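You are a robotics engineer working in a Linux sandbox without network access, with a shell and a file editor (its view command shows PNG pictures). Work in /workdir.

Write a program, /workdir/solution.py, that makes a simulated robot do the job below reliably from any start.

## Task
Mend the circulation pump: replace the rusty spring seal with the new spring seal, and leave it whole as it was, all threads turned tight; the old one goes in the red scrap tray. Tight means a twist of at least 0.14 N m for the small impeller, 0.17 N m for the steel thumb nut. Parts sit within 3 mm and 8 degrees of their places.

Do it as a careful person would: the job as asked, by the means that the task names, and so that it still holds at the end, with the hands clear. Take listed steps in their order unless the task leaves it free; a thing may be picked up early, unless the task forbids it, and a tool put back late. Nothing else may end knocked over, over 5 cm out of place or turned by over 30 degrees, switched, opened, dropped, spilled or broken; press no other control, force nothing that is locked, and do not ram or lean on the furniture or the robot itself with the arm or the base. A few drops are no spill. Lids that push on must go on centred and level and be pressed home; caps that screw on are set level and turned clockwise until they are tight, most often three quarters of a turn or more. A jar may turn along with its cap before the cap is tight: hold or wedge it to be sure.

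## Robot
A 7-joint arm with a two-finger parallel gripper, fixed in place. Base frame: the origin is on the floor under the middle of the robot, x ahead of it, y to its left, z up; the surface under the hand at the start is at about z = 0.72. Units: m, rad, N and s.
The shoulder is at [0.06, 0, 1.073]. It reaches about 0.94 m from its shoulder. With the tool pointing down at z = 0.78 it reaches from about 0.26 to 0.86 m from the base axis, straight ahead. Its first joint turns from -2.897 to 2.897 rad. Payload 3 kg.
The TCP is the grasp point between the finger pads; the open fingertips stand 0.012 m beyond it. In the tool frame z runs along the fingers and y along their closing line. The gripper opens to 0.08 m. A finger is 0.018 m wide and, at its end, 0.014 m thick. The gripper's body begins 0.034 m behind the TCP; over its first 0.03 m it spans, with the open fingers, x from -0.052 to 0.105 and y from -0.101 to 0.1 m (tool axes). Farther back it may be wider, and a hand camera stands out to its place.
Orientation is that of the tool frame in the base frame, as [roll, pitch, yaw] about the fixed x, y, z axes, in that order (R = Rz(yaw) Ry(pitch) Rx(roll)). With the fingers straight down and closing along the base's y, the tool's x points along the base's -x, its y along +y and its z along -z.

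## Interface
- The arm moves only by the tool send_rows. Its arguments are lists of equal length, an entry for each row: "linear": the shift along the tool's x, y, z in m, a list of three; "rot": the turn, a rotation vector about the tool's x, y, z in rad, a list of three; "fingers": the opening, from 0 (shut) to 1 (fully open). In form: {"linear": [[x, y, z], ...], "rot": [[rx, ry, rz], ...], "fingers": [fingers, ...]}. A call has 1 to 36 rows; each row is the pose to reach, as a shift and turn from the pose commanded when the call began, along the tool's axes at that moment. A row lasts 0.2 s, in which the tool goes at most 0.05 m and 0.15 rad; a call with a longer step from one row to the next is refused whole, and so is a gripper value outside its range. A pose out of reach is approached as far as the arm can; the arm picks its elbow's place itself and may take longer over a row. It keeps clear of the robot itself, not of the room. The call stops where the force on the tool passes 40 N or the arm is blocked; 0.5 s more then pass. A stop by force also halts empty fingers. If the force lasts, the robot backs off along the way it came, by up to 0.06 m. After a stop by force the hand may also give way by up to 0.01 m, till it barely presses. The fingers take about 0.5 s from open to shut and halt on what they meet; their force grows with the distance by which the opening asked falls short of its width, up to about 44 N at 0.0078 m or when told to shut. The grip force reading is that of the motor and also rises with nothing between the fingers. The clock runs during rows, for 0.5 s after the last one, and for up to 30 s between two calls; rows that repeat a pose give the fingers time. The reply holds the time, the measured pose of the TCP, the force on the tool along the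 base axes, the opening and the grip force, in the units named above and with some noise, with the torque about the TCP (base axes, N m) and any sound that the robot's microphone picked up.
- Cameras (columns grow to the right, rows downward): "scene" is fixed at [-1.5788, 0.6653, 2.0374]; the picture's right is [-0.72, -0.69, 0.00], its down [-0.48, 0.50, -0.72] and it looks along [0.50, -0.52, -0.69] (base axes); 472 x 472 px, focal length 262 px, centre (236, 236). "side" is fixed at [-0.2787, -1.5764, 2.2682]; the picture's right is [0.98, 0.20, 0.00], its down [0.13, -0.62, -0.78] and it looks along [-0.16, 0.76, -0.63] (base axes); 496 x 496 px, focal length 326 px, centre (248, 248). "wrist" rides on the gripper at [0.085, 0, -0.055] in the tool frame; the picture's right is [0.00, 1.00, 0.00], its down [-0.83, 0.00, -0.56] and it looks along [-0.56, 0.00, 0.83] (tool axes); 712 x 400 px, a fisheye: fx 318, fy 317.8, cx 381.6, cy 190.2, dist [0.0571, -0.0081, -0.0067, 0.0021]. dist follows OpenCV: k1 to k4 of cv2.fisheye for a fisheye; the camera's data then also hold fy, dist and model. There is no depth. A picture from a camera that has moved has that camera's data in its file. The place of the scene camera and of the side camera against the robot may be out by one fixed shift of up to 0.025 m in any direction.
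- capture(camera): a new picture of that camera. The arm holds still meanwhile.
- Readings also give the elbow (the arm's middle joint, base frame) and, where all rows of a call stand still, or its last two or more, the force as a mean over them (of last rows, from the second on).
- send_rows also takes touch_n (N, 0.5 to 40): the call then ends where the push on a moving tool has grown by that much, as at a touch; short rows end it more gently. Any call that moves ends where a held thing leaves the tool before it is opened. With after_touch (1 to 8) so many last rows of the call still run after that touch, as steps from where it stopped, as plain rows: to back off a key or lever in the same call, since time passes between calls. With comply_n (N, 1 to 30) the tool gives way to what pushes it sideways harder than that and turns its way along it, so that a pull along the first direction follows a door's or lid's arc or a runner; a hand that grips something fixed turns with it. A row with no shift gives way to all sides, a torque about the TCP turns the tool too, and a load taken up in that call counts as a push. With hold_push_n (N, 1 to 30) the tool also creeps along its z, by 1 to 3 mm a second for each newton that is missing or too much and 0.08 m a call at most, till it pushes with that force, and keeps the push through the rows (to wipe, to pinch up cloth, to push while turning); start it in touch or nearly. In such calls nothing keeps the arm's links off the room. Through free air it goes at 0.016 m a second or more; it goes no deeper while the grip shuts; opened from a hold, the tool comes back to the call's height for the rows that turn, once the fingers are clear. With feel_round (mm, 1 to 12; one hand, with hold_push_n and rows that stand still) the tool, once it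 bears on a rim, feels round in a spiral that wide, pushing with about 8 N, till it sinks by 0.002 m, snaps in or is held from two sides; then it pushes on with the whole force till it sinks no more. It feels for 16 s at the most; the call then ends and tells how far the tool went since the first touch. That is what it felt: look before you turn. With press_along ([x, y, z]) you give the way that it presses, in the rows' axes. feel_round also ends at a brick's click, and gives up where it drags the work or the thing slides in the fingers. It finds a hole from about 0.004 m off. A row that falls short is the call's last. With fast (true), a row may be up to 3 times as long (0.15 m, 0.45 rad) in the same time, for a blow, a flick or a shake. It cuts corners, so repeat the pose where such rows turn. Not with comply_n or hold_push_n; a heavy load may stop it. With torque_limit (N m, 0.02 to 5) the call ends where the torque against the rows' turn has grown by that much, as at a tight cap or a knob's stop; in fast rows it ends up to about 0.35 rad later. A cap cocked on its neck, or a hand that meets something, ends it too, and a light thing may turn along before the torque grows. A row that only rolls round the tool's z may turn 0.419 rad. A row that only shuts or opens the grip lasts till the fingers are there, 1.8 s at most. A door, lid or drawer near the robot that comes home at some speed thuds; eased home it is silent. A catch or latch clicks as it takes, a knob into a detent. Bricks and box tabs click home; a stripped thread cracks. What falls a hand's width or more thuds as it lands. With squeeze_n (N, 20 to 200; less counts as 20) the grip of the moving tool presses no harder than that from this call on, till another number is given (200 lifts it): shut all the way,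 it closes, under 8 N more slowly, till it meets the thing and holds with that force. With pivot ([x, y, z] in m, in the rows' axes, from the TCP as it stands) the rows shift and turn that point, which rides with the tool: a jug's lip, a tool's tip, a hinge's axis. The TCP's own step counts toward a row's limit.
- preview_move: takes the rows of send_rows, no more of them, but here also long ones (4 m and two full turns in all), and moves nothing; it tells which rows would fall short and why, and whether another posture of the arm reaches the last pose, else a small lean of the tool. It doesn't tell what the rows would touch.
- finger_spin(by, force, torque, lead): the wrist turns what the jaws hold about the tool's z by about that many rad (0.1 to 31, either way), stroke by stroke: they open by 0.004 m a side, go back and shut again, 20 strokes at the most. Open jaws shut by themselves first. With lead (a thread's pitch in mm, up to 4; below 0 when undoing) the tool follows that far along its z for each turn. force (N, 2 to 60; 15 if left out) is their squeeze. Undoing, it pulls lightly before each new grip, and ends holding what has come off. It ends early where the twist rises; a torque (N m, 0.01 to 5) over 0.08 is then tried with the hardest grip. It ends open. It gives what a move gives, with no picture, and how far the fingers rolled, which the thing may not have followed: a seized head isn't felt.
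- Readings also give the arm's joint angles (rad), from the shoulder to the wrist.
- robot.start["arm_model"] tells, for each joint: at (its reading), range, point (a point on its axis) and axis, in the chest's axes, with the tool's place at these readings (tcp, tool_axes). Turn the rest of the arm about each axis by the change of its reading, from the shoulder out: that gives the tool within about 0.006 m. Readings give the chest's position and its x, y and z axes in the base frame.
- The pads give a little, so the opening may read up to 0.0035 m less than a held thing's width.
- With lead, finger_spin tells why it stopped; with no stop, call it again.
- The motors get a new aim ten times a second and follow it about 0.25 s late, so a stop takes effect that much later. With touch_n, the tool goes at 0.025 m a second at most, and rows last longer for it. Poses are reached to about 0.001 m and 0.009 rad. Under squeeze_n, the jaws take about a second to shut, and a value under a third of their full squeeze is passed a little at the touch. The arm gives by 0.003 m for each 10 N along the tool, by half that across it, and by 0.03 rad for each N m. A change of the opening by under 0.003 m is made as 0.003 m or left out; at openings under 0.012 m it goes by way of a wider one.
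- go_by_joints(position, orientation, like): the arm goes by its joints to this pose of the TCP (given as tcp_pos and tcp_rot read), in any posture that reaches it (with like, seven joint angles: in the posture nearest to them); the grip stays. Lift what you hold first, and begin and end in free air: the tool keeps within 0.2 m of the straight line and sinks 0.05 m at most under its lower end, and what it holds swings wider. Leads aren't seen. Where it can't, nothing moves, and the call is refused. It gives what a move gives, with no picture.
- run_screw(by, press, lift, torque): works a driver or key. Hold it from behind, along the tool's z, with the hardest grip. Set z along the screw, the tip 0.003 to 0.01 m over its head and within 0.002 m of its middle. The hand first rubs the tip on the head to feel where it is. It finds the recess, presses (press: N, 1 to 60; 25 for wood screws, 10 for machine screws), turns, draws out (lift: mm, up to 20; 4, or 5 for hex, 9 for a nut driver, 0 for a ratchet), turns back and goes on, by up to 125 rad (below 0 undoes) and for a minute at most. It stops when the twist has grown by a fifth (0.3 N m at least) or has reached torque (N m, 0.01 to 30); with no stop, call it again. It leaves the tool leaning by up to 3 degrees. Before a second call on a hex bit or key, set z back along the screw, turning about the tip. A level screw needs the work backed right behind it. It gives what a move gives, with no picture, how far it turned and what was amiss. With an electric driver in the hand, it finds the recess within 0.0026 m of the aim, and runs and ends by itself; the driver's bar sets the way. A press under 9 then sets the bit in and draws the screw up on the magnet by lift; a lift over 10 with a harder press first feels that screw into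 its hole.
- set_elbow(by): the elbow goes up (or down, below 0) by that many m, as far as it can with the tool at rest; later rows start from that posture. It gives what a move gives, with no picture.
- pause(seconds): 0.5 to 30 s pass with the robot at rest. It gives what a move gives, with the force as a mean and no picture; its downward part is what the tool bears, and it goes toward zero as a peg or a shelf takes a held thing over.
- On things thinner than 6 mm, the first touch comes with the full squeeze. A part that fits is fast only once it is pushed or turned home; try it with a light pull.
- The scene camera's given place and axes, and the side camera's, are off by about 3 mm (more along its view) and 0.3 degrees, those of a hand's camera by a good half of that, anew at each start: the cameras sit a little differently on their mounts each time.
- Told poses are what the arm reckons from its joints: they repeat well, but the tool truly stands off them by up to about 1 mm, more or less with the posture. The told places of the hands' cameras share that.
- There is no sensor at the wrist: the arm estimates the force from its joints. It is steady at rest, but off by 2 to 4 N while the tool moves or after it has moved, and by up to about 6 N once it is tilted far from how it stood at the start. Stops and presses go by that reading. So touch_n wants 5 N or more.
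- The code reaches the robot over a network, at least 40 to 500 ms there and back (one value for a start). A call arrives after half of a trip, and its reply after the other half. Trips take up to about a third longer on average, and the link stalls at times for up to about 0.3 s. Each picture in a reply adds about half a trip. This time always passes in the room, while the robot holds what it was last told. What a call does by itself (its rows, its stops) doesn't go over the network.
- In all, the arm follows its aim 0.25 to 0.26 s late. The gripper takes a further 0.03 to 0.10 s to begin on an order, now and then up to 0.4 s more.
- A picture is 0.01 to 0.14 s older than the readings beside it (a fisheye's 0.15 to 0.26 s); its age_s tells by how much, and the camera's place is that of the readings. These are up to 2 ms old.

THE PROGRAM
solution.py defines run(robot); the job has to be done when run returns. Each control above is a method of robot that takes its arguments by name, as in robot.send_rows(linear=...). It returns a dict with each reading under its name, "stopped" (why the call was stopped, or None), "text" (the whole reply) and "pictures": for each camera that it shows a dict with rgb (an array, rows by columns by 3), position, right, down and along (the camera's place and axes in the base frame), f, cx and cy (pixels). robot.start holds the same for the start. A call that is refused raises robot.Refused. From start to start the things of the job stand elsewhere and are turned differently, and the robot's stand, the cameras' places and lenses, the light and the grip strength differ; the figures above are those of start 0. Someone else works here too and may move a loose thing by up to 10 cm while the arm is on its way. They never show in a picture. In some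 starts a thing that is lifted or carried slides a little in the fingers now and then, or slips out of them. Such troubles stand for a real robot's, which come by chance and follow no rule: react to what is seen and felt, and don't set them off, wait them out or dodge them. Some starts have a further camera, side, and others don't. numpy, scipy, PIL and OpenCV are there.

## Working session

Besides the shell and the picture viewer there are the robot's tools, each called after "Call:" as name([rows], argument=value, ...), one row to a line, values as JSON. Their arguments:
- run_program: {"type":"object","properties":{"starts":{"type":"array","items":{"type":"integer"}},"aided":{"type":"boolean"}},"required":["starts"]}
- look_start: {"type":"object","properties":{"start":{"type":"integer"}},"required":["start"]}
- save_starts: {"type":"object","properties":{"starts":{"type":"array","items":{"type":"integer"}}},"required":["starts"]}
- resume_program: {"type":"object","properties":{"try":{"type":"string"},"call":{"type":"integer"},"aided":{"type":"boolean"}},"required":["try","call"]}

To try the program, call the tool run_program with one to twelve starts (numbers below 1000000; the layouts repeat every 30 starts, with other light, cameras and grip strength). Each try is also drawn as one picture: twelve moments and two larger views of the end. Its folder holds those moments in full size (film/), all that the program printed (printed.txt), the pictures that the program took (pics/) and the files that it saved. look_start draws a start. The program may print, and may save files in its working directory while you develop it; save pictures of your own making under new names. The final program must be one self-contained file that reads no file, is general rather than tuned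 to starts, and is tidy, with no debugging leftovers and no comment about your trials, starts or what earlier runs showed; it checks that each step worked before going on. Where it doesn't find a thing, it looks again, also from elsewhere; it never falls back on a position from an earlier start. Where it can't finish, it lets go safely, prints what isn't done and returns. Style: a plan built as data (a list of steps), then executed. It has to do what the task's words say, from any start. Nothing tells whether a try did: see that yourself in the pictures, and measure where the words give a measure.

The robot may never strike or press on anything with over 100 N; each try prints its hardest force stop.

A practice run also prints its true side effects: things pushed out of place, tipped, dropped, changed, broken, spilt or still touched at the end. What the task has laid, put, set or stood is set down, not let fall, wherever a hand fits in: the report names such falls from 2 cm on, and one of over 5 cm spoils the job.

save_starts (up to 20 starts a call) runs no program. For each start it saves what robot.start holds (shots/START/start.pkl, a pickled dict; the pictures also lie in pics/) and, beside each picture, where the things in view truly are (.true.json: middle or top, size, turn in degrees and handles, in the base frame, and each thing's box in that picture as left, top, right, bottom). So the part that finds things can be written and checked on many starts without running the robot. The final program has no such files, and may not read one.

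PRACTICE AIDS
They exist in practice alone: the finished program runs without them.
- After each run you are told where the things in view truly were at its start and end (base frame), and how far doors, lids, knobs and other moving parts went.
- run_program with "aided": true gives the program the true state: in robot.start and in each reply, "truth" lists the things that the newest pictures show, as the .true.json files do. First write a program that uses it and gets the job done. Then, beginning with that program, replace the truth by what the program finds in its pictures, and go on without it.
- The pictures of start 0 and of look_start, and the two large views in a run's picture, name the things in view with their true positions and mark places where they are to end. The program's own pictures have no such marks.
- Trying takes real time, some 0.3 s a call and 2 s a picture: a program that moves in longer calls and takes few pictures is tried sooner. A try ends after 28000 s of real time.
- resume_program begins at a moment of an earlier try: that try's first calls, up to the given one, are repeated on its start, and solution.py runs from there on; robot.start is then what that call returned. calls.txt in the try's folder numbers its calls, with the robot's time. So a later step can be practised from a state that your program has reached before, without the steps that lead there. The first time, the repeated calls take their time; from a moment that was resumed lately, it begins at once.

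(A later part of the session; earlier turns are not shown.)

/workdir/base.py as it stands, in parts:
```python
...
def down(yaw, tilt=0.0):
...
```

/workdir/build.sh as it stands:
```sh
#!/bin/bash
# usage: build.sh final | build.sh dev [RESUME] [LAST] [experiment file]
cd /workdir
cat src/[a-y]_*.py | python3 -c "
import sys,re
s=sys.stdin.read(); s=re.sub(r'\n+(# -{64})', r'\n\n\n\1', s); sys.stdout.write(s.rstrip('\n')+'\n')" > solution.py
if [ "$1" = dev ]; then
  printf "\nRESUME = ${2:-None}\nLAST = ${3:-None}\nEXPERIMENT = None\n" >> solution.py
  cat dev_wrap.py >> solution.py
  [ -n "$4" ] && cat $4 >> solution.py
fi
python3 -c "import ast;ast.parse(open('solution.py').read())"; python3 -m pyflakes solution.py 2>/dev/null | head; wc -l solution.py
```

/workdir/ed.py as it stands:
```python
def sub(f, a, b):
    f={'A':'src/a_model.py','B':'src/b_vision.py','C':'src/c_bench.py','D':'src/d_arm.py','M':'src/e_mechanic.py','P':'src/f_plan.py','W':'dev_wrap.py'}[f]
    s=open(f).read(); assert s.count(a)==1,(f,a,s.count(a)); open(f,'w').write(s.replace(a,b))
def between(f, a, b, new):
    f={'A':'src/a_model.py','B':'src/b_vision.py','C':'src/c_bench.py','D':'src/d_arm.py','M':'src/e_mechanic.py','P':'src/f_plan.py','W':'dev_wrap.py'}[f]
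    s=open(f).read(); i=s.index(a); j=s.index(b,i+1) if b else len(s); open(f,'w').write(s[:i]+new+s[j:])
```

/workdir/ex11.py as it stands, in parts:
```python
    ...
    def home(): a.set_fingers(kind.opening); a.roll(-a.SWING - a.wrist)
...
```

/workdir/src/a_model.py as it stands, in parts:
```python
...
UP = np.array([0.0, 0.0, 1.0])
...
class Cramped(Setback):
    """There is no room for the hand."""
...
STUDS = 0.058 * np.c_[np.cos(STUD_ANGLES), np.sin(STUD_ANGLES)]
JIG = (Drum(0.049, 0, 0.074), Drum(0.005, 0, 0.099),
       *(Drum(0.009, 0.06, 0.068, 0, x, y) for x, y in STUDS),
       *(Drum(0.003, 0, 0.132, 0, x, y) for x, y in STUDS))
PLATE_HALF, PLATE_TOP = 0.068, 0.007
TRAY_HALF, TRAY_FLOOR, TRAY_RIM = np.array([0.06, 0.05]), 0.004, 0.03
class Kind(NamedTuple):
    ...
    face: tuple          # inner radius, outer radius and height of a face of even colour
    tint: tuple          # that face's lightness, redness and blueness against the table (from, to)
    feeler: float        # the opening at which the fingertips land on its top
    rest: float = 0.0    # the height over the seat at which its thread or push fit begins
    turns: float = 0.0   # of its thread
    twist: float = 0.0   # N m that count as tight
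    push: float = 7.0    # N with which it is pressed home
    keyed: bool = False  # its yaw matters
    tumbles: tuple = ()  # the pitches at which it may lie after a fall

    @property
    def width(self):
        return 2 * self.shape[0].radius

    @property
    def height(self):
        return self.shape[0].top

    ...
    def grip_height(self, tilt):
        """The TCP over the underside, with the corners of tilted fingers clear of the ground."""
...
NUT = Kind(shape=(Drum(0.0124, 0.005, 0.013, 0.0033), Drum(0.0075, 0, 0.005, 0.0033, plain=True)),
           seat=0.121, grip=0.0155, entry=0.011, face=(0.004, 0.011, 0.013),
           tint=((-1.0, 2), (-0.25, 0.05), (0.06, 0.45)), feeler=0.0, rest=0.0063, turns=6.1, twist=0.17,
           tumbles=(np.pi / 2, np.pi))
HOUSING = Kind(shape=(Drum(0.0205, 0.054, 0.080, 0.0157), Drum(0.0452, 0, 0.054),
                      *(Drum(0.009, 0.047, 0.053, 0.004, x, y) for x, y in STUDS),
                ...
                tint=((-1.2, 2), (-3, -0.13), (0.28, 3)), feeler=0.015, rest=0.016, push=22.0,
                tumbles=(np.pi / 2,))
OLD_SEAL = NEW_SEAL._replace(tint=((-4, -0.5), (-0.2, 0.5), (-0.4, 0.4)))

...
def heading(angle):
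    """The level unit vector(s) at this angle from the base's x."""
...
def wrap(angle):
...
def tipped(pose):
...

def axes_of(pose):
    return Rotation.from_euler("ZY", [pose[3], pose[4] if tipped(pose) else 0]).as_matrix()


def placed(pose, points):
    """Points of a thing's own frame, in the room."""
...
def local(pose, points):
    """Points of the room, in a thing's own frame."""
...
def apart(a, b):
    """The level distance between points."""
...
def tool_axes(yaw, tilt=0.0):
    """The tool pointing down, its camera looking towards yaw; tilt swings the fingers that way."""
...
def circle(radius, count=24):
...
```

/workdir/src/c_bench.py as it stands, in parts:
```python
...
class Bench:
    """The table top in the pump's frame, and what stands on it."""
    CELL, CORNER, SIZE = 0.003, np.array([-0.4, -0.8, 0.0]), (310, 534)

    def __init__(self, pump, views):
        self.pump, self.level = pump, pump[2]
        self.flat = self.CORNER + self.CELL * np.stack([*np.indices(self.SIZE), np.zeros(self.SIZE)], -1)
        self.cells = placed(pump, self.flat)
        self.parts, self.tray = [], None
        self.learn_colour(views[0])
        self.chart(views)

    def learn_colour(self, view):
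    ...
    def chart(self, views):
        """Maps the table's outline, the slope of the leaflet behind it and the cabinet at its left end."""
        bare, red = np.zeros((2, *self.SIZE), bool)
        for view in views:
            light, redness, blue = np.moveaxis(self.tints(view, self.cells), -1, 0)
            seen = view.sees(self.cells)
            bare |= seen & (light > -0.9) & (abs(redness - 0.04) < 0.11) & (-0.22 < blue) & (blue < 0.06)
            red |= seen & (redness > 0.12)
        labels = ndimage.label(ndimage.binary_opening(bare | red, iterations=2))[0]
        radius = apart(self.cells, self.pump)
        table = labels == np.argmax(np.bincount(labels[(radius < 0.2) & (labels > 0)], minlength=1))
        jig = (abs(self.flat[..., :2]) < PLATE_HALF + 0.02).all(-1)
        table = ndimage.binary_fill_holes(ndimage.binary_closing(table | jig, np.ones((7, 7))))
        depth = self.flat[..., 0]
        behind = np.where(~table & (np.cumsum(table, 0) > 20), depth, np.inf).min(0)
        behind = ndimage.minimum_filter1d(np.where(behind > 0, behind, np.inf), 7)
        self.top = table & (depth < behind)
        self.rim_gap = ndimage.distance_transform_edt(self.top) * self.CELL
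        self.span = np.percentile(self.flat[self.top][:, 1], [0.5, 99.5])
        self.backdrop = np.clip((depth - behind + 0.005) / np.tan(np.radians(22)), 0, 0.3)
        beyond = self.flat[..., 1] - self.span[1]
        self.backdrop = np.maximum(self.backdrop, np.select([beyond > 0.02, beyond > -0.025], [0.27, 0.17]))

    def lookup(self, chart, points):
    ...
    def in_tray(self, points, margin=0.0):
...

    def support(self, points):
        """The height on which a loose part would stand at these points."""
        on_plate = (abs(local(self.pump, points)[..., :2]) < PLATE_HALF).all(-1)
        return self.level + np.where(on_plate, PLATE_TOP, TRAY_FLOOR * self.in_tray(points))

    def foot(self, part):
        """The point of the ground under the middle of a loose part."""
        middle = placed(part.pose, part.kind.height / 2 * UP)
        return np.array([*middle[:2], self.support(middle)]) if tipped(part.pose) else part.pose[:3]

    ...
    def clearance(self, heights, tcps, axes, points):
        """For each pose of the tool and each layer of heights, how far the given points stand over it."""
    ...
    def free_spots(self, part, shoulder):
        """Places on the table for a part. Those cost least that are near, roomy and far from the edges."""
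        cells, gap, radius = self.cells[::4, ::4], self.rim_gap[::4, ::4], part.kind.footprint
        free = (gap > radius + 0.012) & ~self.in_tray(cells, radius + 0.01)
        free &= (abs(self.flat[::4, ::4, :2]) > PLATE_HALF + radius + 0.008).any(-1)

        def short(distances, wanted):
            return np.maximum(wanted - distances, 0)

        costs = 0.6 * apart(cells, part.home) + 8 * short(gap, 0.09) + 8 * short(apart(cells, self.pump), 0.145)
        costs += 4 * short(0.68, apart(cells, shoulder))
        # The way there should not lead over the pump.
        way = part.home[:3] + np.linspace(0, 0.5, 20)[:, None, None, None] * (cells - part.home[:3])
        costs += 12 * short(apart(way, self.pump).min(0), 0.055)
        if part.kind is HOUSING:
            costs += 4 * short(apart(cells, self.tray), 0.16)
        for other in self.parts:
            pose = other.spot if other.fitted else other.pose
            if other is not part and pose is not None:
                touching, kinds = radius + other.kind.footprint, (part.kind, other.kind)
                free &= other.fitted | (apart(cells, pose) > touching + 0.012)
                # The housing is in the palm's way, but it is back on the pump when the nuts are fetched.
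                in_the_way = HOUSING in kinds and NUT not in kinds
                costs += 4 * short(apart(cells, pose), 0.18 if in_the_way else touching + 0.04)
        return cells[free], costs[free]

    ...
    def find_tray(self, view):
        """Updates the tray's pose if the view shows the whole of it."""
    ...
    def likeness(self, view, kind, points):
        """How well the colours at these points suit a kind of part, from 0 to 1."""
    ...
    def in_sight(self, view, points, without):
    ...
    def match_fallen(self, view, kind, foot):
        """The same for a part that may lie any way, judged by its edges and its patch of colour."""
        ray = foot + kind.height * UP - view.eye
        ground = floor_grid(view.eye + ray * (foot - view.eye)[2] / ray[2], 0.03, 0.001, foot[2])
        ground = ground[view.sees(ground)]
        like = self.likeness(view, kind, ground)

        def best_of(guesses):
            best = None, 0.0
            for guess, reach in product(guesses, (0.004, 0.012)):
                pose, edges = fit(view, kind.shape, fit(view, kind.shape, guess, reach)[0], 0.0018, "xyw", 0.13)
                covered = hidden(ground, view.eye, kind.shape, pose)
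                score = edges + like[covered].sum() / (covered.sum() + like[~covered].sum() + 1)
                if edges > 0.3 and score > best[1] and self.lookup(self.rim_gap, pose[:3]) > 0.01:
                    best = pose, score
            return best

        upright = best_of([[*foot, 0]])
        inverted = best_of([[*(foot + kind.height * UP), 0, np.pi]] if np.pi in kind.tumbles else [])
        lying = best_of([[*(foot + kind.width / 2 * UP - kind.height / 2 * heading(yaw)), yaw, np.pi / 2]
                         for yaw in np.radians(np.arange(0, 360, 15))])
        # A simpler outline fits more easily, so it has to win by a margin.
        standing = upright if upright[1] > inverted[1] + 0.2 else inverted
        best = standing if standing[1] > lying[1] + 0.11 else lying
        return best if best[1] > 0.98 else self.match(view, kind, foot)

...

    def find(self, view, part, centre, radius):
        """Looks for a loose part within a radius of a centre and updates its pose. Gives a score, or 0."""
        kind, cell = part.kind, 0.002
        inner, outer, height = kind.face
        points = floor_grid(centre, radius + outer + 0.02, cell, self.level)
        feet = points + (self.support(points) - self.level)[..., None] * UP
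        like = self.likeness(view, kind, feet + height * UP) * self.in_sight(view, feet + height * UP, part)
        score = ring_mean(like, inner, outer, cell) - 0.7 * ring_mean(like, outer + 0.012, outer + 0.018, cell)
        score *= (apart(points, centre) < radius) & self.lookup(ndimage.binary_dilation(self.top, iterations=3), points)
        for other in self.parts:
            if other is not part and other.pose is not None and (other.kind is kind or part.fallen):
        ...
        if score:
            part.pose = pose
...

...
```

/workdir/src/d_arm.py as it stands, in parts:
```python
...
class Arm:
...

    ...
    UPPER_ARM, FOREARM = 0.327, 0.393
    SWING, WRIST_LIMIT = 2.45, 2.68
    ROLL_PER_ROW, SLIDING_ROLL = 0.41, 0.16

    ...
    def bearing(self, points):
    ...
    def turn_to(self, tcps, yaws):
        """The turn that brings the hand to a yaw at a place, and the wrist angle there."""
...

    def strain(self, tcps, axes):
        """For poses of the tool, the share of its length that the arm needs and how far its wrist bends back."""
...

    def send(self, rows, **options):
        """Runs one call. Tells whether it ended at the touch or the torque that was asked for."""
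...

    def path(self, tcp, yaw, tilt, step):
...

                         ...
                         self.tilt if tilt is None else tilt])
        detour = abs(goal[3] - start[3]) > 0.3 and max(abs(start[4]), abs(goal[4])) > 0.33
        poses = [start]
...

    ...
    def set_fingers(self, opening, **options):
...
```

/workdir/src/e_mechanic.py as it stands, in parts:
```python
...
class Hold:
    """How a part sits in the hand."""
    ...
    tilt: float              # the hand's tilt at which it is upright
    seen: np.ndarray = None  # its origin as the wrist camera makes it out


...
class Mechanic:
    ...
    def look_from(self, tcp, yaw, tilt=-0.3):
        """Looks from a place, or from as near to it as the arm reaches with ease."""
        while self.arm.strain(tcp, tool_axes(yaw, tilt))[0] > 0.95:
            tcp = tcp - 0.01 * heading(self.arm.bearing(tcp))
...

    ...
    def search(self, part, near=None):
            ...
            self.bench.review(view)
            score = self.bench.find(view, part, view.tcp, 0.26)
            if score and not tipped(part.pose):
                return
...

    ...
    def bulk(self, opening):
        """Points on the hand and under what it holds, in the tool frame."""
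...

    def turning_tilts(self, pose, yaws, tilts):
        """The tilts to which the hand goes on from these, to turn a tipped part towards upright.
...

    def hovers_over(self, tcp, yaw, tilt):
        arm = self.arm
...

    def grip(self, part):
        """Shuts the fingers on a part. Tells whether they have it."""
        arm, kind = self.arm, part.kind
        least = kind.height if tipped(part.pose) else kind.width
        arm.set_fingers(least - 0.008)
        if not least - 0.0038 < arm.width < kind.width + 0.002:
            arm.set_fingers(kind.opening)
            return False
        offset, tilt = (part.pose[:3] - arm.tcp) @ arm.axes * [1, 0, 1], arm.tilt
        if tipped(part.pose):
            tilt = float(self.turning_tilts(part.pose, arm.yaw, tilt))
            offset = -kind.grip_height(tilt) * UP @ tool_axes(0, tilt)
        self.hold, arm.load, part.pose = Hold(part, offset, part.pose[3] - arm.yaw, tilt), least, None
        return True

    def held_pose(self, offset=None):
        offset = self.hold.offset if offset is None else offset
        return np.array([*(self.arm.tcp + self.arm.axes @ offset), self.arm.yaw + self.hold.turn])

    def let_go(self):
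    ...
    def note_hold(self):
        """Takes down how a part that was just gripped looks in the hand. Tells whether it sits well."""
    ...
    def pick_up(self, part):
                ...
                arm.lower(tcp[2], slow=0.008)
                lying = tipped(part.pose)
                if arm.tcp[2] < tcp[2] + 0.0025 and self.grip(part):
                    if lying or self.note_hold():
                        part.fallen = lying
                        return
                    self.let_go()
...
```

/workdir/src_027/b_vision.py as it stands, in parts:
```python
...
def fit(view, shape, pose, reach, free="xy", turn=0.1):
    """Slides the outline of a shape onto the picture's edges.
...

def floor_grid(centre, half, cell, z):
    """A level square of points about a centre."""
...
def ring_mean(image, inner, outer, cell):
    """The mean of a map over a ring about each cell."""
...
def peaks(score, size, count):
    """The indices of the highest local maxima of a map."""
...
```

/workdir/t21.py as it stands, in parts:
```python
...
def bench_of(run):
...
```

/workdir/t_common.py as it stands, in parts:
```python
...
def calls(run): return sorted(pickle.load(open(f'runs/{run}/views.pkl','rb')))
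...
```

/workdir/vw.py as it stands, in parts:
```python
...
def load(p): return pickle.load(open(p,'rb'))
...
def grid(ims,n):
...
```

View /workdir/v/a.png

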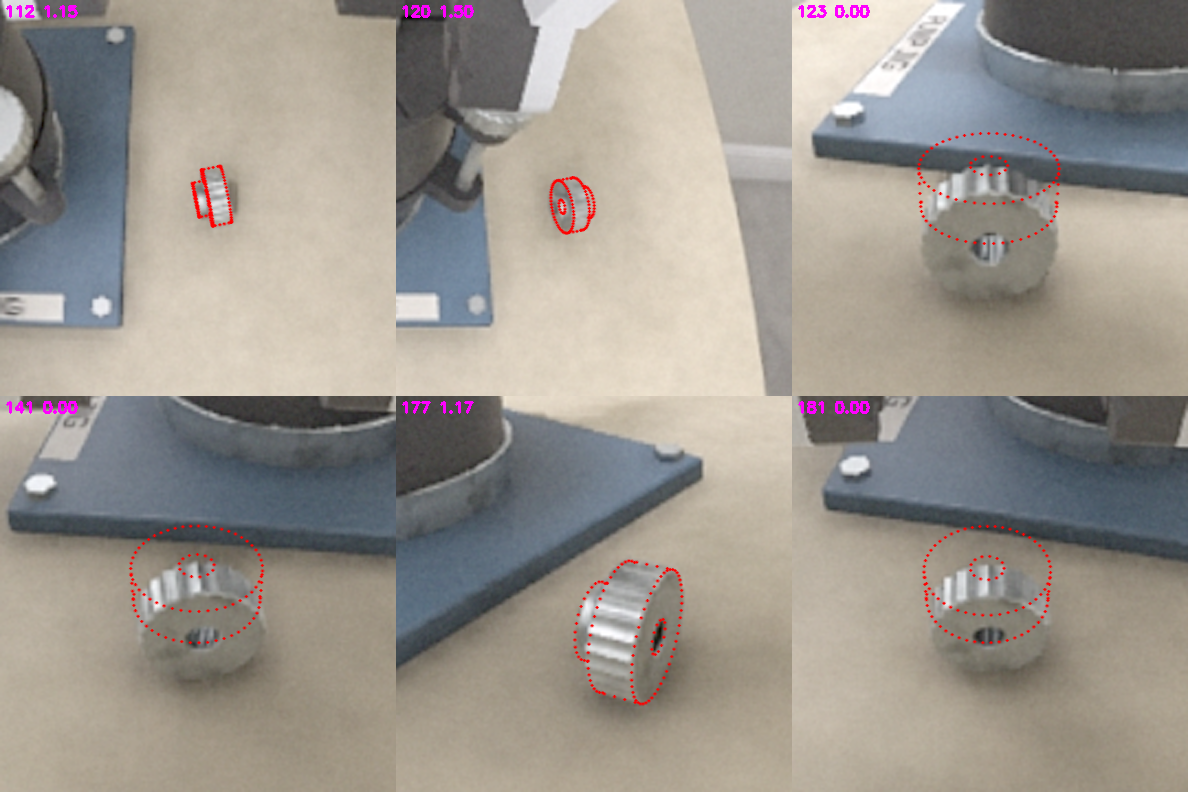

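```bash
cd /workdir; cat > t35.py <<'EOF'
from t21 import *
run='029_start87'; b=bench_of(run)
for n in (112,118,120,123,141,159,177,181,203):
    n=max(c for c in calls(run) if c<=n); v=lv(run,n)
    t=min((t for t in v.truth if 'nut' in t['name']),key=lambda t:t['centre'][2]); mid=np.array(t['centre']); mid[2]=b.level+0.0124
    out=[]
    for yaw in np.radians([328,148]):
        g=np.array([*(mid-0.0065*heading(yaw)),yaw,np.pi/2])
        pose,e=fit(v,NUT.shape,fit(v,NUT.shape,g,0.006)[0],0.0018,'xyw',0.13)
        out.append(f'{np.degrees(pose[3]):.0f} e{e:.2f} {np.round((placed(pose,0.009*UP)-mid)[:2]*1000,1)}')
    print(n,round(np.linalg.norm(v.eye-mid),2),out, 'up %.2f'%fit(v,NUT.shape,[*mid[:2],b.level,0],0.012)[1])
EOF
python3 t35.py; cd /workdir; f() { grep -vE "^ *[0-9]+ +[0-9.]+ +(\. |picture|> (review|choose_hand))" runs/029_start$1/log.txt | sed -E 's/ +/ /g; s/new seal \[[^;]*yaw [-0-9.]*;? ?//' | grep -v "< review $" | cut -c1-130; }; f 89 | tail -17 | head -6; f 88 | sed -n '/==== right left nut/,$p' | head -40
```

```text
112 0.3 ['327 e0.38 [2.8 0. ]', '142 e0.38 [4.4 1.1]'] up 0.47
118 0.29 ['326 e0.47 [3.4 2.7]', '141 e0.50 [4.2 2.1]'] up 0.47
120 0.33 ['326 e0.53 [ 2.5 -0.8]', '146 e0.64 [ 1.8 -0.3]'] up 0.47
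123 0.13 ['328 e0.56 [ 2.1 -1.1]', '149 e0.37 [ 2.1 -1. ]'] up 0.45
141 0.14 ['331 e0.55 [ 1.7 -0.4]', '151 e0.32 [ 1.6 -0.1]'] up 0.50
159 0.14 ['329 e0.56 [ 2.2 -0.7]', '150 e0.37 [ 2.3 -0.7]'] up 0.40
177 0.13 ['329 e0.57 [ 2.1 -0.8]', '149 e0.36 [ 2.1 -0.9]'] up 0.20
181 0.15 ['332 e0.56 [ 1.9 -0.7]', '148 e0.28 [-5.9  4.3]'] up 0.46
203 0.13 ['329 e0.57 [ 1.9 -0.5]', '150 e0.37 [ 1.9 -0.5]'] up 0.21
 804 2124.2 < review left nut [4.6,128.9,12.4][140. 90.]; new seal [-51.5,135.3,0.0]
 804 2124.2 < choose_hand uv [4.0,135.4,0.0] yaw -84 tilt 28
 806 2128.4 < review new seal [-51.2,135.5,0.0]; left nut [51.6,17.1,19.4][171. 90.]
 806 2128.4 !! choose_hand: Cramped there is no room for the hand
 806 2128.4 !! pick_up: Cramped there is no room for the hand
 806 2128.4 > pick_up left nut
 154 318.4 ==== right left nut ([47, -150], 90)
 154 318.4 > search left nut
 162 343.5 < review left nut [56.5,-156.3,12.4][189. 90.] est-true [10.9,2.2,17.0] tilt 90 yaw -82.0
 168 376.7 < review left nut [43.3,-146.2,12.4][ 5. 90.] est-true [-5.7,0.1,17.0] tilt 90 yaw -82.0
 170 386.1 < review left nut [56.2,-156.2,12.4][186. 90.] est-true [10.5,2.1,17.0] tilt 90 yaw -82.0; 
 170 386.1 < search [56.4,-156.9,12.4][187. 90.] est-true [11.2,1.8,17.0] tilt 90 yaw -82.0
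 170 386.1 > pick_up left nut
 170 386.1 < choose_hand uv [51.3,-153.0,0.0] yaw -36 tilt 0
 173 396.6 < review left nut [56.3,-156.9,12.4][187. 90.] est-true [11.1,1.7,17.0] tilt 90 yaw -82.0
 173 396.6 < choose_hand uv [51.2,-152.9,0.0] yaw -36 tilt 0
 177 405.1 > set_down left nut
 177 405.1 < choose_hand uv [-4.0,184.0,0.0] yaw 99 tilt -52
 182 415.0 < choose_hand uv [-4.0,184.0,0.0] yaw 99 tilt -52
 188 424.4 < review left nut [-3.8,190.1,13.0][ 5. 180.] est-true [-1.7,1.6,13.6] tilt 180 yaw 122.0; 
 188 424.4 > pick_up left nut
 188 424.4 < choose_hand uv [-3.8,190.1,0.0] yaw 99 tilt -52
 190 427.2 < review left nut [-3.9,189.2,13.0][ 1. 180.] est-true [-1.2,0.9,13.6] tilt 180 yaw 122.0; 
 190 427.2 < choose_hand uv [-3.9,189.2,0.0] yaw 105 tilt -52
 192 430.1 < review left nut [-4.0,189.3,13.0][ -4. 180.] est-true [-1.3,0.9,13.6] tilt 180 yaw 122.0; 
 192 430.1 < choose_hand uv [-4.0,189.3,0.0] yaw 105 tilt -52
 196 438.9 > set_down left nut
 196 438.9 < choose_hand uv [-28.0,208.0,0.0] yaw 120 tilt 28
 200 444.3 < choose_hand uv [-28.0,208.0,0.0] yaw 120 tilt 28
 206 453.7 < review left nut [-37.3,225.9,12.4][-6. 90.] est-true [-11.7,2.3,18.0] tilt 90 yaw 75.0; 
 206 453.7 > pick_up left nut
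 206 453.7 < choose_hand uv [-33.2,220.9,0.0] yaw 126 tilt 28
 208 456.8 < review left nut [-36.2,226.9,12.4][341. 90.] est-true [-11.6,3.8,18.0] tilt 90 yaw 75.0; 
 208 456.8 < choose_hand uv [-33.4,221.1,0.0] yaw 120 tilt 28
 210 459.6 < review left nut [-35.4,227.2,12.4][337. 90.] est-true [-11.3,4.5,18.0] tilt 90 yaw 75.0; 
 210 459.6 < choose_hand uv [-33.0,221.2,0.0] yaw 114 tilt 28
 212 462.4 < review left nut [-37.2,226.3,12.4][-10. 90.] est-true [-11.9,2.7,18.0] tilt 90 yaw 75.0; 
 212 462.4 < choose_hand uv [-33.5,221.0,0.0] yaw 126 tilt 28
 214 465.6 < review left nut [-35.2,226.9,12.4][337. 90.] est-true [-11.0,4.4,18.0] tilt 90 yaw 75.0; 
 214 465.6 < choose_hand uv [-32.8,220.9,0.0] yaw 114 tilt 28
 216 468.6 < review left nut [-36.8,226.1,12.4][-10. 90.] est-true [-11.4,2.8,18.0] tilt 90 yaw 75.0; 
 216 468.6 < choose_hand uv [-33.0,220.8,0.0] yaw 126 tilt 28
 218 471.7 < review left nut [-35.6,227.3,12.4][338. 90.] est-true [-11.5,4.5,18.0] tilt 90 yaw 75.0; 
 218 471.7 < choose_hand uv [-33.1,221.3,0.0] yaw 114 tilt 28
 220 474.8 < review left nut [-37.0,226.4,12.4][-8. 90.] est-true [-11.8,2.8,18.0] tilt 90 yaw 75.0; 
 220 474.8 < choose_hand uv [-33.1,221.2,0.0] yaw 126 tilt 28
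```

```bash
cd /workdir; cat > t36.py <<'EOF'
from t21 import *
sh=np.array([0.06,0,1.073])
for run,tcp,yaw in (('029_start88',[737.2,337.5,778.2],-66),('029_start89',[846.0,212.6,779.5],-37),('029_start51',[808.5,265.3,790.3],-34)):
    b=bench_of(run); tcp=np.array(tcp)/1000; ax=tool_axes(np.radians(yaw)+b.pump[3],np.radians(28)); al=ax[:,2]
    w=tcp-0.207*al-sh; o=w-(w@al)*al; c=sh+w-0.088*o/np.linalg.norm(o)
    pts=np.vstack([placed(b.pump,circle(0.0205)+0.148*UP),*[placed(b.pump,circle(0.0124)+[*s,0.134]) for s in STUDS],placed(b.pump,circle(0.045)+0.122*UP)])
    d=pts-c; i=np.argmin(np.linalg.norm(d,axis=1)); br=np.arctan2(*(c-sh)[1::-1]); L=np.linalg.norm(c-sh)
    loc=local(np.array([*c,br]),pts)
    print(run,'len',round(L/0.72,3),'z',round(c[2]-b.level,3),'nearest',np.linalg.norm(d[i]).round(3),loc[i].round(3),'neck',loc[:24].mean(0).round(3),'nuts',[loc[24*k:24*k+24].mean(0).round(3) for k in (1,2,3)])
EOF
python3 t36.py; python3 -c "
import pickle,glob
d=pickle.load(open(glob.glob('/workdir/shots/*/start.pkl')[0],'rb'))['arm_model']
for k in ('at','point','axis'): print(k,d[k])
print(d['tcp'])"
```

```text
029_start88 len 0.868 z 0.22 nearest 0.104 [-0.022  0.055 -0.086] neck [-0.085  0.052 -0.072] nuts [array([-0.128,  0.09 , -0.086]), array([-0.105, -0.003, -0.086]), array([-0.028,  0.066, -0.086])]
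029_start89 len 0.913 z 0.201 nearest 0.074 [-0.025  0.018 -0.067] neck [-0.03   0.082 -0.053] nuts [array([-0.082,  0.107, -0.067]), array([-0.035,  0.024, -0.067]), array([ 0.021,  0.11 , -0.067])]
029_start51 len 0.883 z 0.212 nearest 0.084 [-0.026  0.015 -0.078] neck [-0.026  0.079 -0.064] nuts [array([-0.076,  0.108, -0.078]), array([-0.036,  0.022, -0.078]), array([ 0.027,  0.104, -0.078])]
at [0.46147, -0.35168, 0.02897, 2.43683, 0.01117, 1.05697, 0.48258]
point [[0.06, 0.0, 0.0], [0.06, 0.0, 0.0], [-0.0375, -0.0485, 0.2967], [0.0308, -0.0119, 0.3251], [0.3624, 0.163, 0.2079], [0.3624, 0.163, 0.2079], [0.4402, 0.2039, 0.1009]]
axis [[0.0, 0.0, 1.0], [-0.4452, 0.8954, 0.0], [-0.3085, -0.1534, 0.9388], [-0.4693, 0.883, -0.0099], [0.771, 0.4042, -0.4921], [-0.4645, 0.8856, -0.0003], [-0.0005, -0.0006, -1.0]]
[0.4402, 0.2038, 0.0009]
```

```bash
cd /workdir; cp -r src src_029; python3 - <<'EOF'
from ed import *
# --- vision / bench
sub('B','''def floor_grid(''','''def fit_fallen(view, shape, pose, reach):
    """The same for a shape that may have to be turned a little, too."""
    return fit(view, shape, fit(view, shape, pose, reach)[0], 0.0018, "xyw", 0.13)


def floor_grid(''')
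sub('C','''pose, edges = fit(view, kind.shape, fit(view, kind.shape, guess, reach)[0], 0.0018, "xyw", 0.13)''','''pose, edges = fit_fallen(view, kind.shape, guess, reach)''')
between('C','    def support(','    def foot(','''    def on_plate(self, points, margin=0.0):
        return (abs(local(self.pump, points)[..., :2]) < PLATE_HALF + margin).all(-1)

    def support(self, points):
        """The height on which a loose part would stand at these points."""
        return self.level + np.where(self.on_plate(points), PLATE_TOP, TRAY_FLOOR * self.in_tray(points))

''')
sub('C','''        free &= (abs(self.flat[::4, ::4, :2]) > PLATE_HALF + radius + 0.008).any(-1)
''','''        free &= ~self.on_plate(cells, radius + 0.008)
''')
sub('C','''        jig = (abs(self.flat[..., :2]) < PLATE_HALF + 0.02).all(-1)
        table = ndimage.binary_fill_holes(ndimage.binary_closing(table | jig, np.ones((7, 7))))
''','''        table |= self.on_plate(self.cells, 0.02)
        table = ndimage.binary_fill_holes(ndimage.binary_closing(table, np.ones((7, 7))))
''')
between('C','    def find(self','ZZZ' and None,'''    def find(self, view, part, centre, radius, least=SURE):
        """Looks for a loose part within a radius of a centre and updates its pose. Gives a score, or 0.

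        A sighting on the jig's plate is never sure, since its paint and its screws look like parts.
        """
        kind, cell = part.kind, 0.002
        inner, outer, height = kind.face
        points = floor_grid(centre, radius + outer + 0.02, cell, self.level)
        feet = points + (self.support(points) - self.level)[..., None] * UP
        like = self.likeness(view, kind, feet + height * UP) * self.in_sight(view, feet + height * UP, part)
        score = ring_mean(like, inner, outer, cell) - 0.7 * ring_mean(like, outer + 0.012, outer + 0.018, cell)
        score *= (apart(points, centre) < radius) & (apart(points, self.pump) > JIG[0].radius + 0.004)
        score *= self.lookup(ndimage.binary_dilation(self.top, iterations=3), points)
        for other in self.parts:
            if other is not part and other.pose is not None and (other.kind is kind or part.fallen):
                score *= apart(points, other.pose) > other.kind.footprint + 0.005
        match = self.match_fallen if part.fallen and kind.tumbles else self.match
        found = [match(view, kind, feet[peak]) for peak in peaks(score, 9, 5) if score[peak] > 0.25]
        found = [(pose, score / 4 if self.on_plate(pose[:3]) else score) for pose, score in found if score]
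        pose, score = max(found, key=lambda one: one[1], default=(None, 0.0))
        if score <= least:
            return 0.0
        part.pose = pose
        return score

    def follow(self, view, part):
        """Finds a part again where it was. A lying one may mirror the table, so its outline has to do."""
        kind, pose = part.kind, part.pose
        if self.find(view, part, pose, 0.012, least=0.0):
            return True
        if not lying(pose):
            return False
        guesses = pose, [*placed(pose, kind.height * UP), pose[3] + np.pi, pose[4]]
        pose, edges = max((fit_fallen(view, kind.shape, guess, 0.006) for guess in guesses), key=lambda one: one[1])
        if edges > 0.45:
            part.pose = pose
        return edges > 0.45

    def review(self, view):
        """Brings the tray and the loose parts up to date. Gives the parts that the view shows."""
        self.find_tray(view)
        loose = [part for part in self.parts if not part.fitted and part.pose is not None
                 and apart(part.pose, view.tcp) < 0.25
                 and self.in_sight(view, part.pose[None, :3] + part.kind.height * UP, part)[0]]
        shown = [part for part in loose if self.follow(view, part)]
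        return shown + [part for part in loose if part not in shown and self.find(view, part, part.pose, 0.125)]
''')
sub('C','''(310, 534)
''','''(310, 534)
    SURE = 0.5  # the score of a sighting that can be relied on
''')
sub('A','''def axes_of(pose):''','''def lying(pose):
    """On its side, not upside down."""
    return tipped(pose) and pose[4] < 2


def axes_of(pose):''')
sub('A','''    tumbles: tuple = ()  # the pitches at which it may lie after a fall
''','''    tumbles: bool = False  # it may lie on its side after a fall
    one_way: bool = False  # and upside down, which is not the same as upright
''')
sub('A',''',
           tumbles=(np.pi / 2, np.pi))''',''',
           tumbles=True, one_way=True)''')
sub('A',''',
                tumbles=(np.pi / 2,))''',''', tumbles=True)''')
sub('C','''if np.pi in kind.tumbles else [])
        lying = best_of(''','''if kind.one_way else [])
        on_side = best_of(''')
sub('C','''heading(yaw)), yaw, np.pi / 2]
                         for''','''heading(yaw)), yaw, np.pi / 2]
                           for''')
sub('C','standing[1] > lying[1] + 0.11 else lying','standing[1] > on_side[1] + 0.11 else on_side')
# --- arm
between('D','    def strain(','    def send(','''    def wrist_centre(self, tcps, axes):
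        """Where the forearm ends, from the shoulder, for poses of the tool."""
        along = axes[..., 2]
        back = tcps - 0.207 * along - self.shoulder
        outward = back - (back * along).sum(-1, keepdims=True) * along
        return back - 0.088 * outward / np.linalg.norm(outward, axis=-1, keepdims=True)

    def stretch(self, tcps, axes):
        """The share of its length that the arm needs for poses of the tool."""
        return np.linalg.norm(self.wrist_centre(tcps, axes), axis=-1) / (self.UPPER_ARM + self.FOREARM)

    def effort(self, tcps, yaws, tilts):
        """What poses of the hand cost the arm: more near the ends of its joints, and 99 past them."""
        upper, fore, axes, steep = self.UPPER_ARM, self.FOREARM, tool_axes(yaws, tilts), abs(tilts) > self.STEEP
        turns, wrists = self.turn_to(tcps, yaws)
        centres = self.wrist_centre(tcps, axes)
        length = np.linalg.norm(centres, axis=-1)
        sag = np.arccos(np.minimum((length ** 2 + fore ** 2 - upper ** 2) / (2 * length * fore), 1))
        lean = np.arctan2((axes[..., 2] * heading(self.bearing(tcps))).sum(-1), -axes[..., 2, 2])
        bend = lean + sag - np.arccos(-centres[..., 2] / length)  # how far the hand is bent back from the forearm
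        costs = 0.01 * abs(turns) + 0.1 * (abs(wrists) > self.SWING) + 1.0 * (bend > 0.33)
        costs += 0.5 * (abs(wrists) + abs(tilts) > 2.6) * (tilts != 0) + 0.3 * (bend > -0.3) * steep
        stretch = np.maximum(length / (upper + fore), steep * self.stretch(tcps + 0.15 * UP, tool_axes(yaws)))
        return np.where((abs(wrists) < self.WRIST_LIMIT) & (stretch < 0.989), costs, 99)

''')
sub('D','SWING, WRIST_LIMIT = 2.45, 2.68','SWING, WRIST_LIMIT, STEEP = 2.45, 2.68, 0.33')
sub('D','max(abs(start[4]), abs(goal[4])) > 0.33','max(abs(start[4]), abs(goal[4])) > self.STEEP')
sub('D','''    ROLL_PER_ROW,''','''    UNDER_FOREARM = np.array([(x, y, -0.095) for x in np.arange(-0.18, 0.06, 0.02) for y in np.arange(-3, 4) * 0.02])
    ROLL_PER_ROW,''')
# --- mechanic
sub('M','self.arm.strain(tcp, tool_axes(yaw, tilt))[0] > 0.95','self.arm.stretch(tcp, tool_axes(yaw, tilt)) > 0.95')
sub('M','''            score = self.bench.find(view, part, view.tcp, 0.26)
            if score and not tipped(part.pose):''','''            score = self.bench.find(view, part, view.tcp, 0.26, least=0.0)
            if score > Bench.SURE and not tipped(part.pose):''')
sub('M','''    seen: np.ndarray = None  # its''','''    lies: bool = False       # it will lie on its side when it is let go
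    seen: np.ndarray = None  # its''')
between('M','    def turning_tilts(','    def hovers_over(','''    def turning_tilts(self, part, yaws, tilts):
        """The tilts to which the hand goes on from these, to turn a tipped part towards upright.

        A part that lies askew to the hand cannot be turned, only carried to a better place.
        """
        least, most, along = self.TILTS.min(), self.TILTS.max(), np.cos(yaws - part.pose[3])
        forward = along > 0 if lying(part.pose) and part.kind.one_way else tilts < (least + most) / 2
        return np.where(lying(part.pose) & (abs(along) < 0.97), tilts, np.where(forward, most, least))

    def grips(self, part, yaws, tilts):
        """For yaws and tilts of the hand, the TCP from a part's foot and what speaks against holding it so."""
        arm, kind = self.arm, part.kind
        reach = -tool_axes(yaws, tilts) @ self.hold.offset if self.hold else kind.grip_height(tilts)[:, None] * UP
        costs = 0.3 * (tilts != 0) + 0.2 * abs(tilts)
        for yaw, tilt in self.shunned:
            costs += np.exp(-(wrap(yaws - yaw) / 0.3) ** 2 - ((tilts - tilt) / 0.1) ** 2)
        if not self.hold and tipped(part.pose):
            turns = self.turning_tilts(part, yaws, tilts) - tilts
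            costs += 2 * np.minimum(np.pi / 2 - abs(turns), 1) ** 2
            costs -= 0.4 * (yaws == arm.yaw) * (abs(tilts - arm.tilt) < 0.01) * (apart(part.pose, arm.tcp) < 0.03)
            if lying(part.pose):
                costs += abs(np.sin(2 * (yaws - part.pose[3])))
                reach += np.sign(turns)[:, None] * kind.height / 2 * heading(yaws)
        if not self.hold and kind.keyed:
            costs += 99 * (abs(arm.turn_to(part.home, yaws + part.home[3] - part.pose[3])[1]) > arm.WRIST_LIMIT)
        return reach, costs

    def choose_hand(self, part, feet, costs, tilts):
        """The best foot for a part, and the hand's place, yaw and tilt to hold it there."""
        arm, bench = self.arm, self.bench
        count = 24 if len(feet) > 1 else 60
        yaws, tilts = (grid.ravel() for grid in np.meshgrid(arm.yaw + np.arange(count) * 2 * np.pi / count, tilts))
        axes, points = tool_axes(yaws, tilts), self.bulk(part.kind.opening)
        heights = bench.heights(self.MARGINS, part)
        reach, awkward = self.grips(part, yaws, tilts)
        best, choice = 90, None
        for index in np.argsort(costs)[:300]:
            if costs[index] + awkward.min() > best:
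                break
            foot, tcps = feet[index], feet[index] + reach
            total = costs[index] + awkward + arm.effort(tcps, yaws, tilts)
            if self.hold and self.hold.lies:  # there is room to right it where its top points away from the pump
                total += 1 - heading(yaws + self.hold.turn) @ (foot - bench.pump[:3]) / apart(foot, bench.pump)
            if tilts.any():
                forearm = arm.shoulder + arm.wrist_centre(tcps, axes), axes_of([*foot, arm.bearing(foot)])
                total += 3 * (tilts != 0) * (bench.clearance(heights, *forearm, arm.UNDER_FOREARM)[:, 0] < 0)
            hopeful = total < best
            cramped = bench.clearance(heights, tcps[hopeful], axes[hopeful], points) < 0
            total[hopeful] += cramped @ list(self.MARGINS.values())
            pick = np.argmin(total)
            if total[pick] < best:
                best, choice = total[pick], (foot, tcps[pick], yaws[pick], tilts[pick])
        if choice is None:
            raise Cramped("there is no room for the hand")
        return choice

''')
between('M','    def grip(self','    def held_pose(','''    def grip(self, part):
        """Shuts the fingers on a part. Tells whether they have it."""
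        arm, kind, pose = self.arm, part.kind, part.pose
        least, most = (kind.height, np.hypot(kind.width, kind.height)) if tipped(pose) else (kind.width, kind.width)
        arm.set_fingers(least - 0.008)
        if not least - 0.0038 < arm.width < most + 0.002:
            arm.set_fingers(kind.opening)
            return False
        hold = Hold(part, (pose[:3] - arm.tcp) @ arm.axes * [1, 0, 1], pose[3] - arm.yaw, arm.tilt)
        if tipped(pose):
            hold.tilt = float(self.turning_tilts(part, arm.yaw, arm.tilt))
            hold.offset = -kind.grip_height(hold.tilt) * UP @ tool_axes(0, hold.tilt)
            hold.lies = pose[4] - abs(hold.tilt - arm.tilt) > 0.7
            if not lying(pose):
                hold.turn = np.pi * (hold.tilt < arm.tilt)
        self.hold, arm.load, part.pose = hold, least, None
        return True

''')
sub('M','''                lying = tipped(part.pose)
                if arm.tcp[2] < tcp[2] + 0.0025 and self.grip(part):
                    if lying or self.note_hold():
                        part.fallen = lying
''','''                was_tipped = tipped(part.pose)
                if arm.tcp[2] < tcp[2] + 0.0025 and self.grip(part):
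                    if was_tipped or self.note_hold():
                        part.fallen = was_tipped
''')
EOF
sed -n '/^class Kind/,/@property/p' src/a_model.py; awk 'length>120{print FILENAME":"FNR": "length}' src/*.py; ./build.sh final; cat layouts.txt | head -3
```

```text
class Kind(NamedTuple):
    """What is known of a sort of part. It is gripped by the first drum of its shape."""
    shape: tuple
    seat: float          # its underside over the table when it is fitted
    grip: float          # the TCP over its underside
    entry: float         # the height over the seat below which it may meet the pump
    face: tuple          # inner radius, outer radius and height of a face of even colour
    tint: tuple          # that face's lightness, redness and blueness against the table (from, to)
    feeler: float        # the opening at which the fingertips land on its top
    rest: float = 0.0    # the height over the seat at which its thread or push fit begins
    turns: float = 0.0   # of its thread
    twist: float = 0.0   # N m that count as tight
    push: float = 7.0    # N with which it is pressed home
    keyed: bool = False  # its yaw matters
    tumbles: bool = False  # it may lie on its side after a fall
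    one_way: bool = False  # and upside down, which is not the same as upright

    @property
1469 solution.py
023_start30 022_start1 022_start2 023_start33 022_start4 023_start35 022_start6 023_start37 023_start38 023_start39 022_start10 023_start41 023_start42 023_start43 022_start14 022_start15 023_start46 023_start47 022_start18 022_start20 019_start21 022_start22 023_start23 019_start25 022_start26 019_start29
```

```bash
cd /workdir; python3 - <<'EOF'
from ed import *
between('A','    shape: tuple\n','    @property','''    shape: tuple
    seat: float            # its underside over the table when it is fitted
    grip: float            # the TCP over its underside
    entry: float           # the height over the seat below which it may meet the pump
    face: tuple            # inner radius, outer radius and height of a face of even colour
    tint: tuple            # that face's lightness, redness and blueness against the table (from, to)
    feeler: float          # the opening at which the fingertips land on its top
    rest: float = 0.0      # the height over the seat at which its thread or push fit begins
    turns: float = 0.0     # of its thread
    twist: float = 0.0     # N m that count as tight
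    push: float = 7.0      # N with which it is pressed home
    keyed: bool = False    # its yaw matters
    tumbles: bool = False  # it may lie on its side after a fall
    one_way: bool = False  # or upside down, which for it is not the same as upright

''')
EOF
export OMP_NUM_THREADS=1; timeout 400 xargs -n 13 -P 2 python3 t13.py < layouts.txt | cut -c1-170; timeout 170 python3 t22.py
```

```text
start43 le(-52,136) ri(-52,208) re(8,160) ho(-52,-128) we(-40,280) im(-40,376) scrap(65,268)m6 | ne(87,114)m6 im we ho le ri re 3s
start30 le(32,196) ri(-52,-128) re(-28,232) ho(-52,136) we(32,-140) im(92,412) scrap(-22,390)m6 | ne(-4,291) im we ho le ri re 3s
start14 le(32,148) ri(-52,-128) re(80,172) ho(44,268) we(56,-128) im(-52,424) scrap(-75,162)m6 | ne(102,86)m6 im we ho le ri re 3s
start1 le(-52,136) ri(-64,-128) re(-16,208) ho(56,136) we(-40,292) im(44,-128) scrap(-10,426)m3 | ne(-81,231) im we ho le ri re 3s
start2 le(-52,160) ri(-52,220) re(8,184) ho(-64,-128) we(-88,112) im(32,268) scrap(-47,338)m6 | ne(-12,111)m3 im we ho le ri re 3s
start15 le(8,148) ri(-52,-128) re(92,124) ho(56,-128) we(-52,184) im(-28,280) scrap(85,277)m6 | ne(-48,108)t14>(68,184)t14>(68,184) im we ho le ri re 4s
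start33 le(-52,136) ri(-52,208) re(8,160) ho(-52,-128) we(-40,280) im(32,232) scrap(-12,375)m6 | ne(81,155) im we ho le ri re 3s
start46 le(-52,136) ri(-52,256) re(-4,172) ho(-64,-128) we(20,244) im(56,136) scrap(-40,370)m6 | ne(-48,215) im we ho le ri re 3s
start4 le(-52,136) ri(-52,268) re(8,148) ho(-52,-128) we(-52,340) im(80,124) scrap(79,274)m6 | ne(-29,207) im we ho le ri re 3s
start47 le(44,160) ri(-52,-128) re(68,220) ho(-52,136) we(68,280) im(32,-128) scrap(17,351)m6 | ne(109,165) im we ho le ri re 3s
start35 le(-52,136) ri(-52,208) re(80,136) ho(-52,-128) we(80,232) im(-52,388) scrap(26,333)m6 | ne(23,182) im we ho le ri re 3s
start18 le(-52,136) ri(44,-128) re(44,148) ho(-52,-128) we(-4,208) im(-52,280) scrap(70,306)m6 | ne(-75,200) im we ho le ri re 3s
start6 le(-52,136) ri(-52,-128) re(-16,196) ho(56,-128) we(-4,268) im(80,292) scrap(64,186)m6 | ne(-83,224) im we ho le ri re 3s
start20 le(-52,184) ri(44,-128) re(20,232) ho(-52,-128) we(8,304) im(-40,376) scrap(44,159)m6 | ne(-68,300) im we ho le ri re 3s
start37 le(56,172) ri(44,-128) re(32,232) ho(-52,-128) we(-52,268) im(32,316) scrap(-33,171)m6 | ne(135,139)m6 im we ho le ri re 3s
start21 le(-52,136) ri(44,-128) re(20,148) ho(-52,-128) we(-28,208) im(92,112) scrap(-64,392)m6 | ne(77,180) im we ho le ri re 3s
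start38 le(-28,292) ri(44,-128) re(32,136) ho(-52,-128) we(-52,364) im(32,280) scrap(-50,201)m6 | ne(82,183) im we ho le ri re 3s
start22 le(-52,136) ri(44,-128) re(44,148) ho(-52,-128) we(44,220) im(-40,280) scrap(58,350)m6 | ne(-25,202) im we ho le ri re 3s
start39 le(-52,136) ri(-52,208) re(8,160) ho(-52,-128) we(-52,280) im(-52,364) scrap(40,321)m6 | ne(68,192) im we ho le ri re 3s
start23 le(44,160) ri(-52,-128) re(-52,232) ho(-52,136) we(-28,364) im(44,-128) scrap(19,287)m6 | ne(-102,360) im we ho le ri re 3s
start10 le(-52,136) ri(-64,-128) re(68,148) ho(68,-128) we(-52,208) im(68,232) scrap(44,359)m6 | ne(15,179) im we ho le ri re 3s
start25 le(-16,148) ri(-52,220) re(-52,292) ho(-52,-128) we(-52,364) im(56,124) scrap(51,245)m6 | ne(-81,157) im we ho le ri re 3s
start41 le(-28,148) ri(-52,-128) re(-28,220) ho(68,136) we(-40,292) im(-16,376) scrap(49,277)m6 | ne(-108,157) im we ho le ri re 3s
start26 le(56,148) ri(-52,-128) re(32,208) ho(-52,136) we(56,-128) im(128,-68) scrap(40,335)m6 | ne(110,26)t-14m3>(-52,376)t-14>(-52,376) im we ho le ri re 3s
start42 le(44,160) ri(-52,-128) re(8,220) ho(-52,136) we(-28,316) im(20,388) scrap(82,293)m6 | ne(118,141) im we ho le ri re 3s
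start29 le(8,148) ri(44,-128) re(92,124) ho(-52,-128) we(-40,208) im(56,196) scrap(84,294)m6 | ne(-63,132) im we ho le ri re 3s
184 188
BAD 025_start74   58 new seal   lie  d 293 0 lie err 0.1 dyaw 13 1.1s
BAD 025_start75   58 new seal   lie  d 144 0 NOT FOUND
BAD 026_start79  439 rusty seal lie  d 297 0 up err 1.5 dyaw 0 1.1s
BAD 026_start79  482 rusty seal lie  d 298 0 up err 2.8 dyaw -61 1.2s
```

```bash
cd /workdir; ./build.sh dev None None ex16.py
```

```text
1636 solution.py
```

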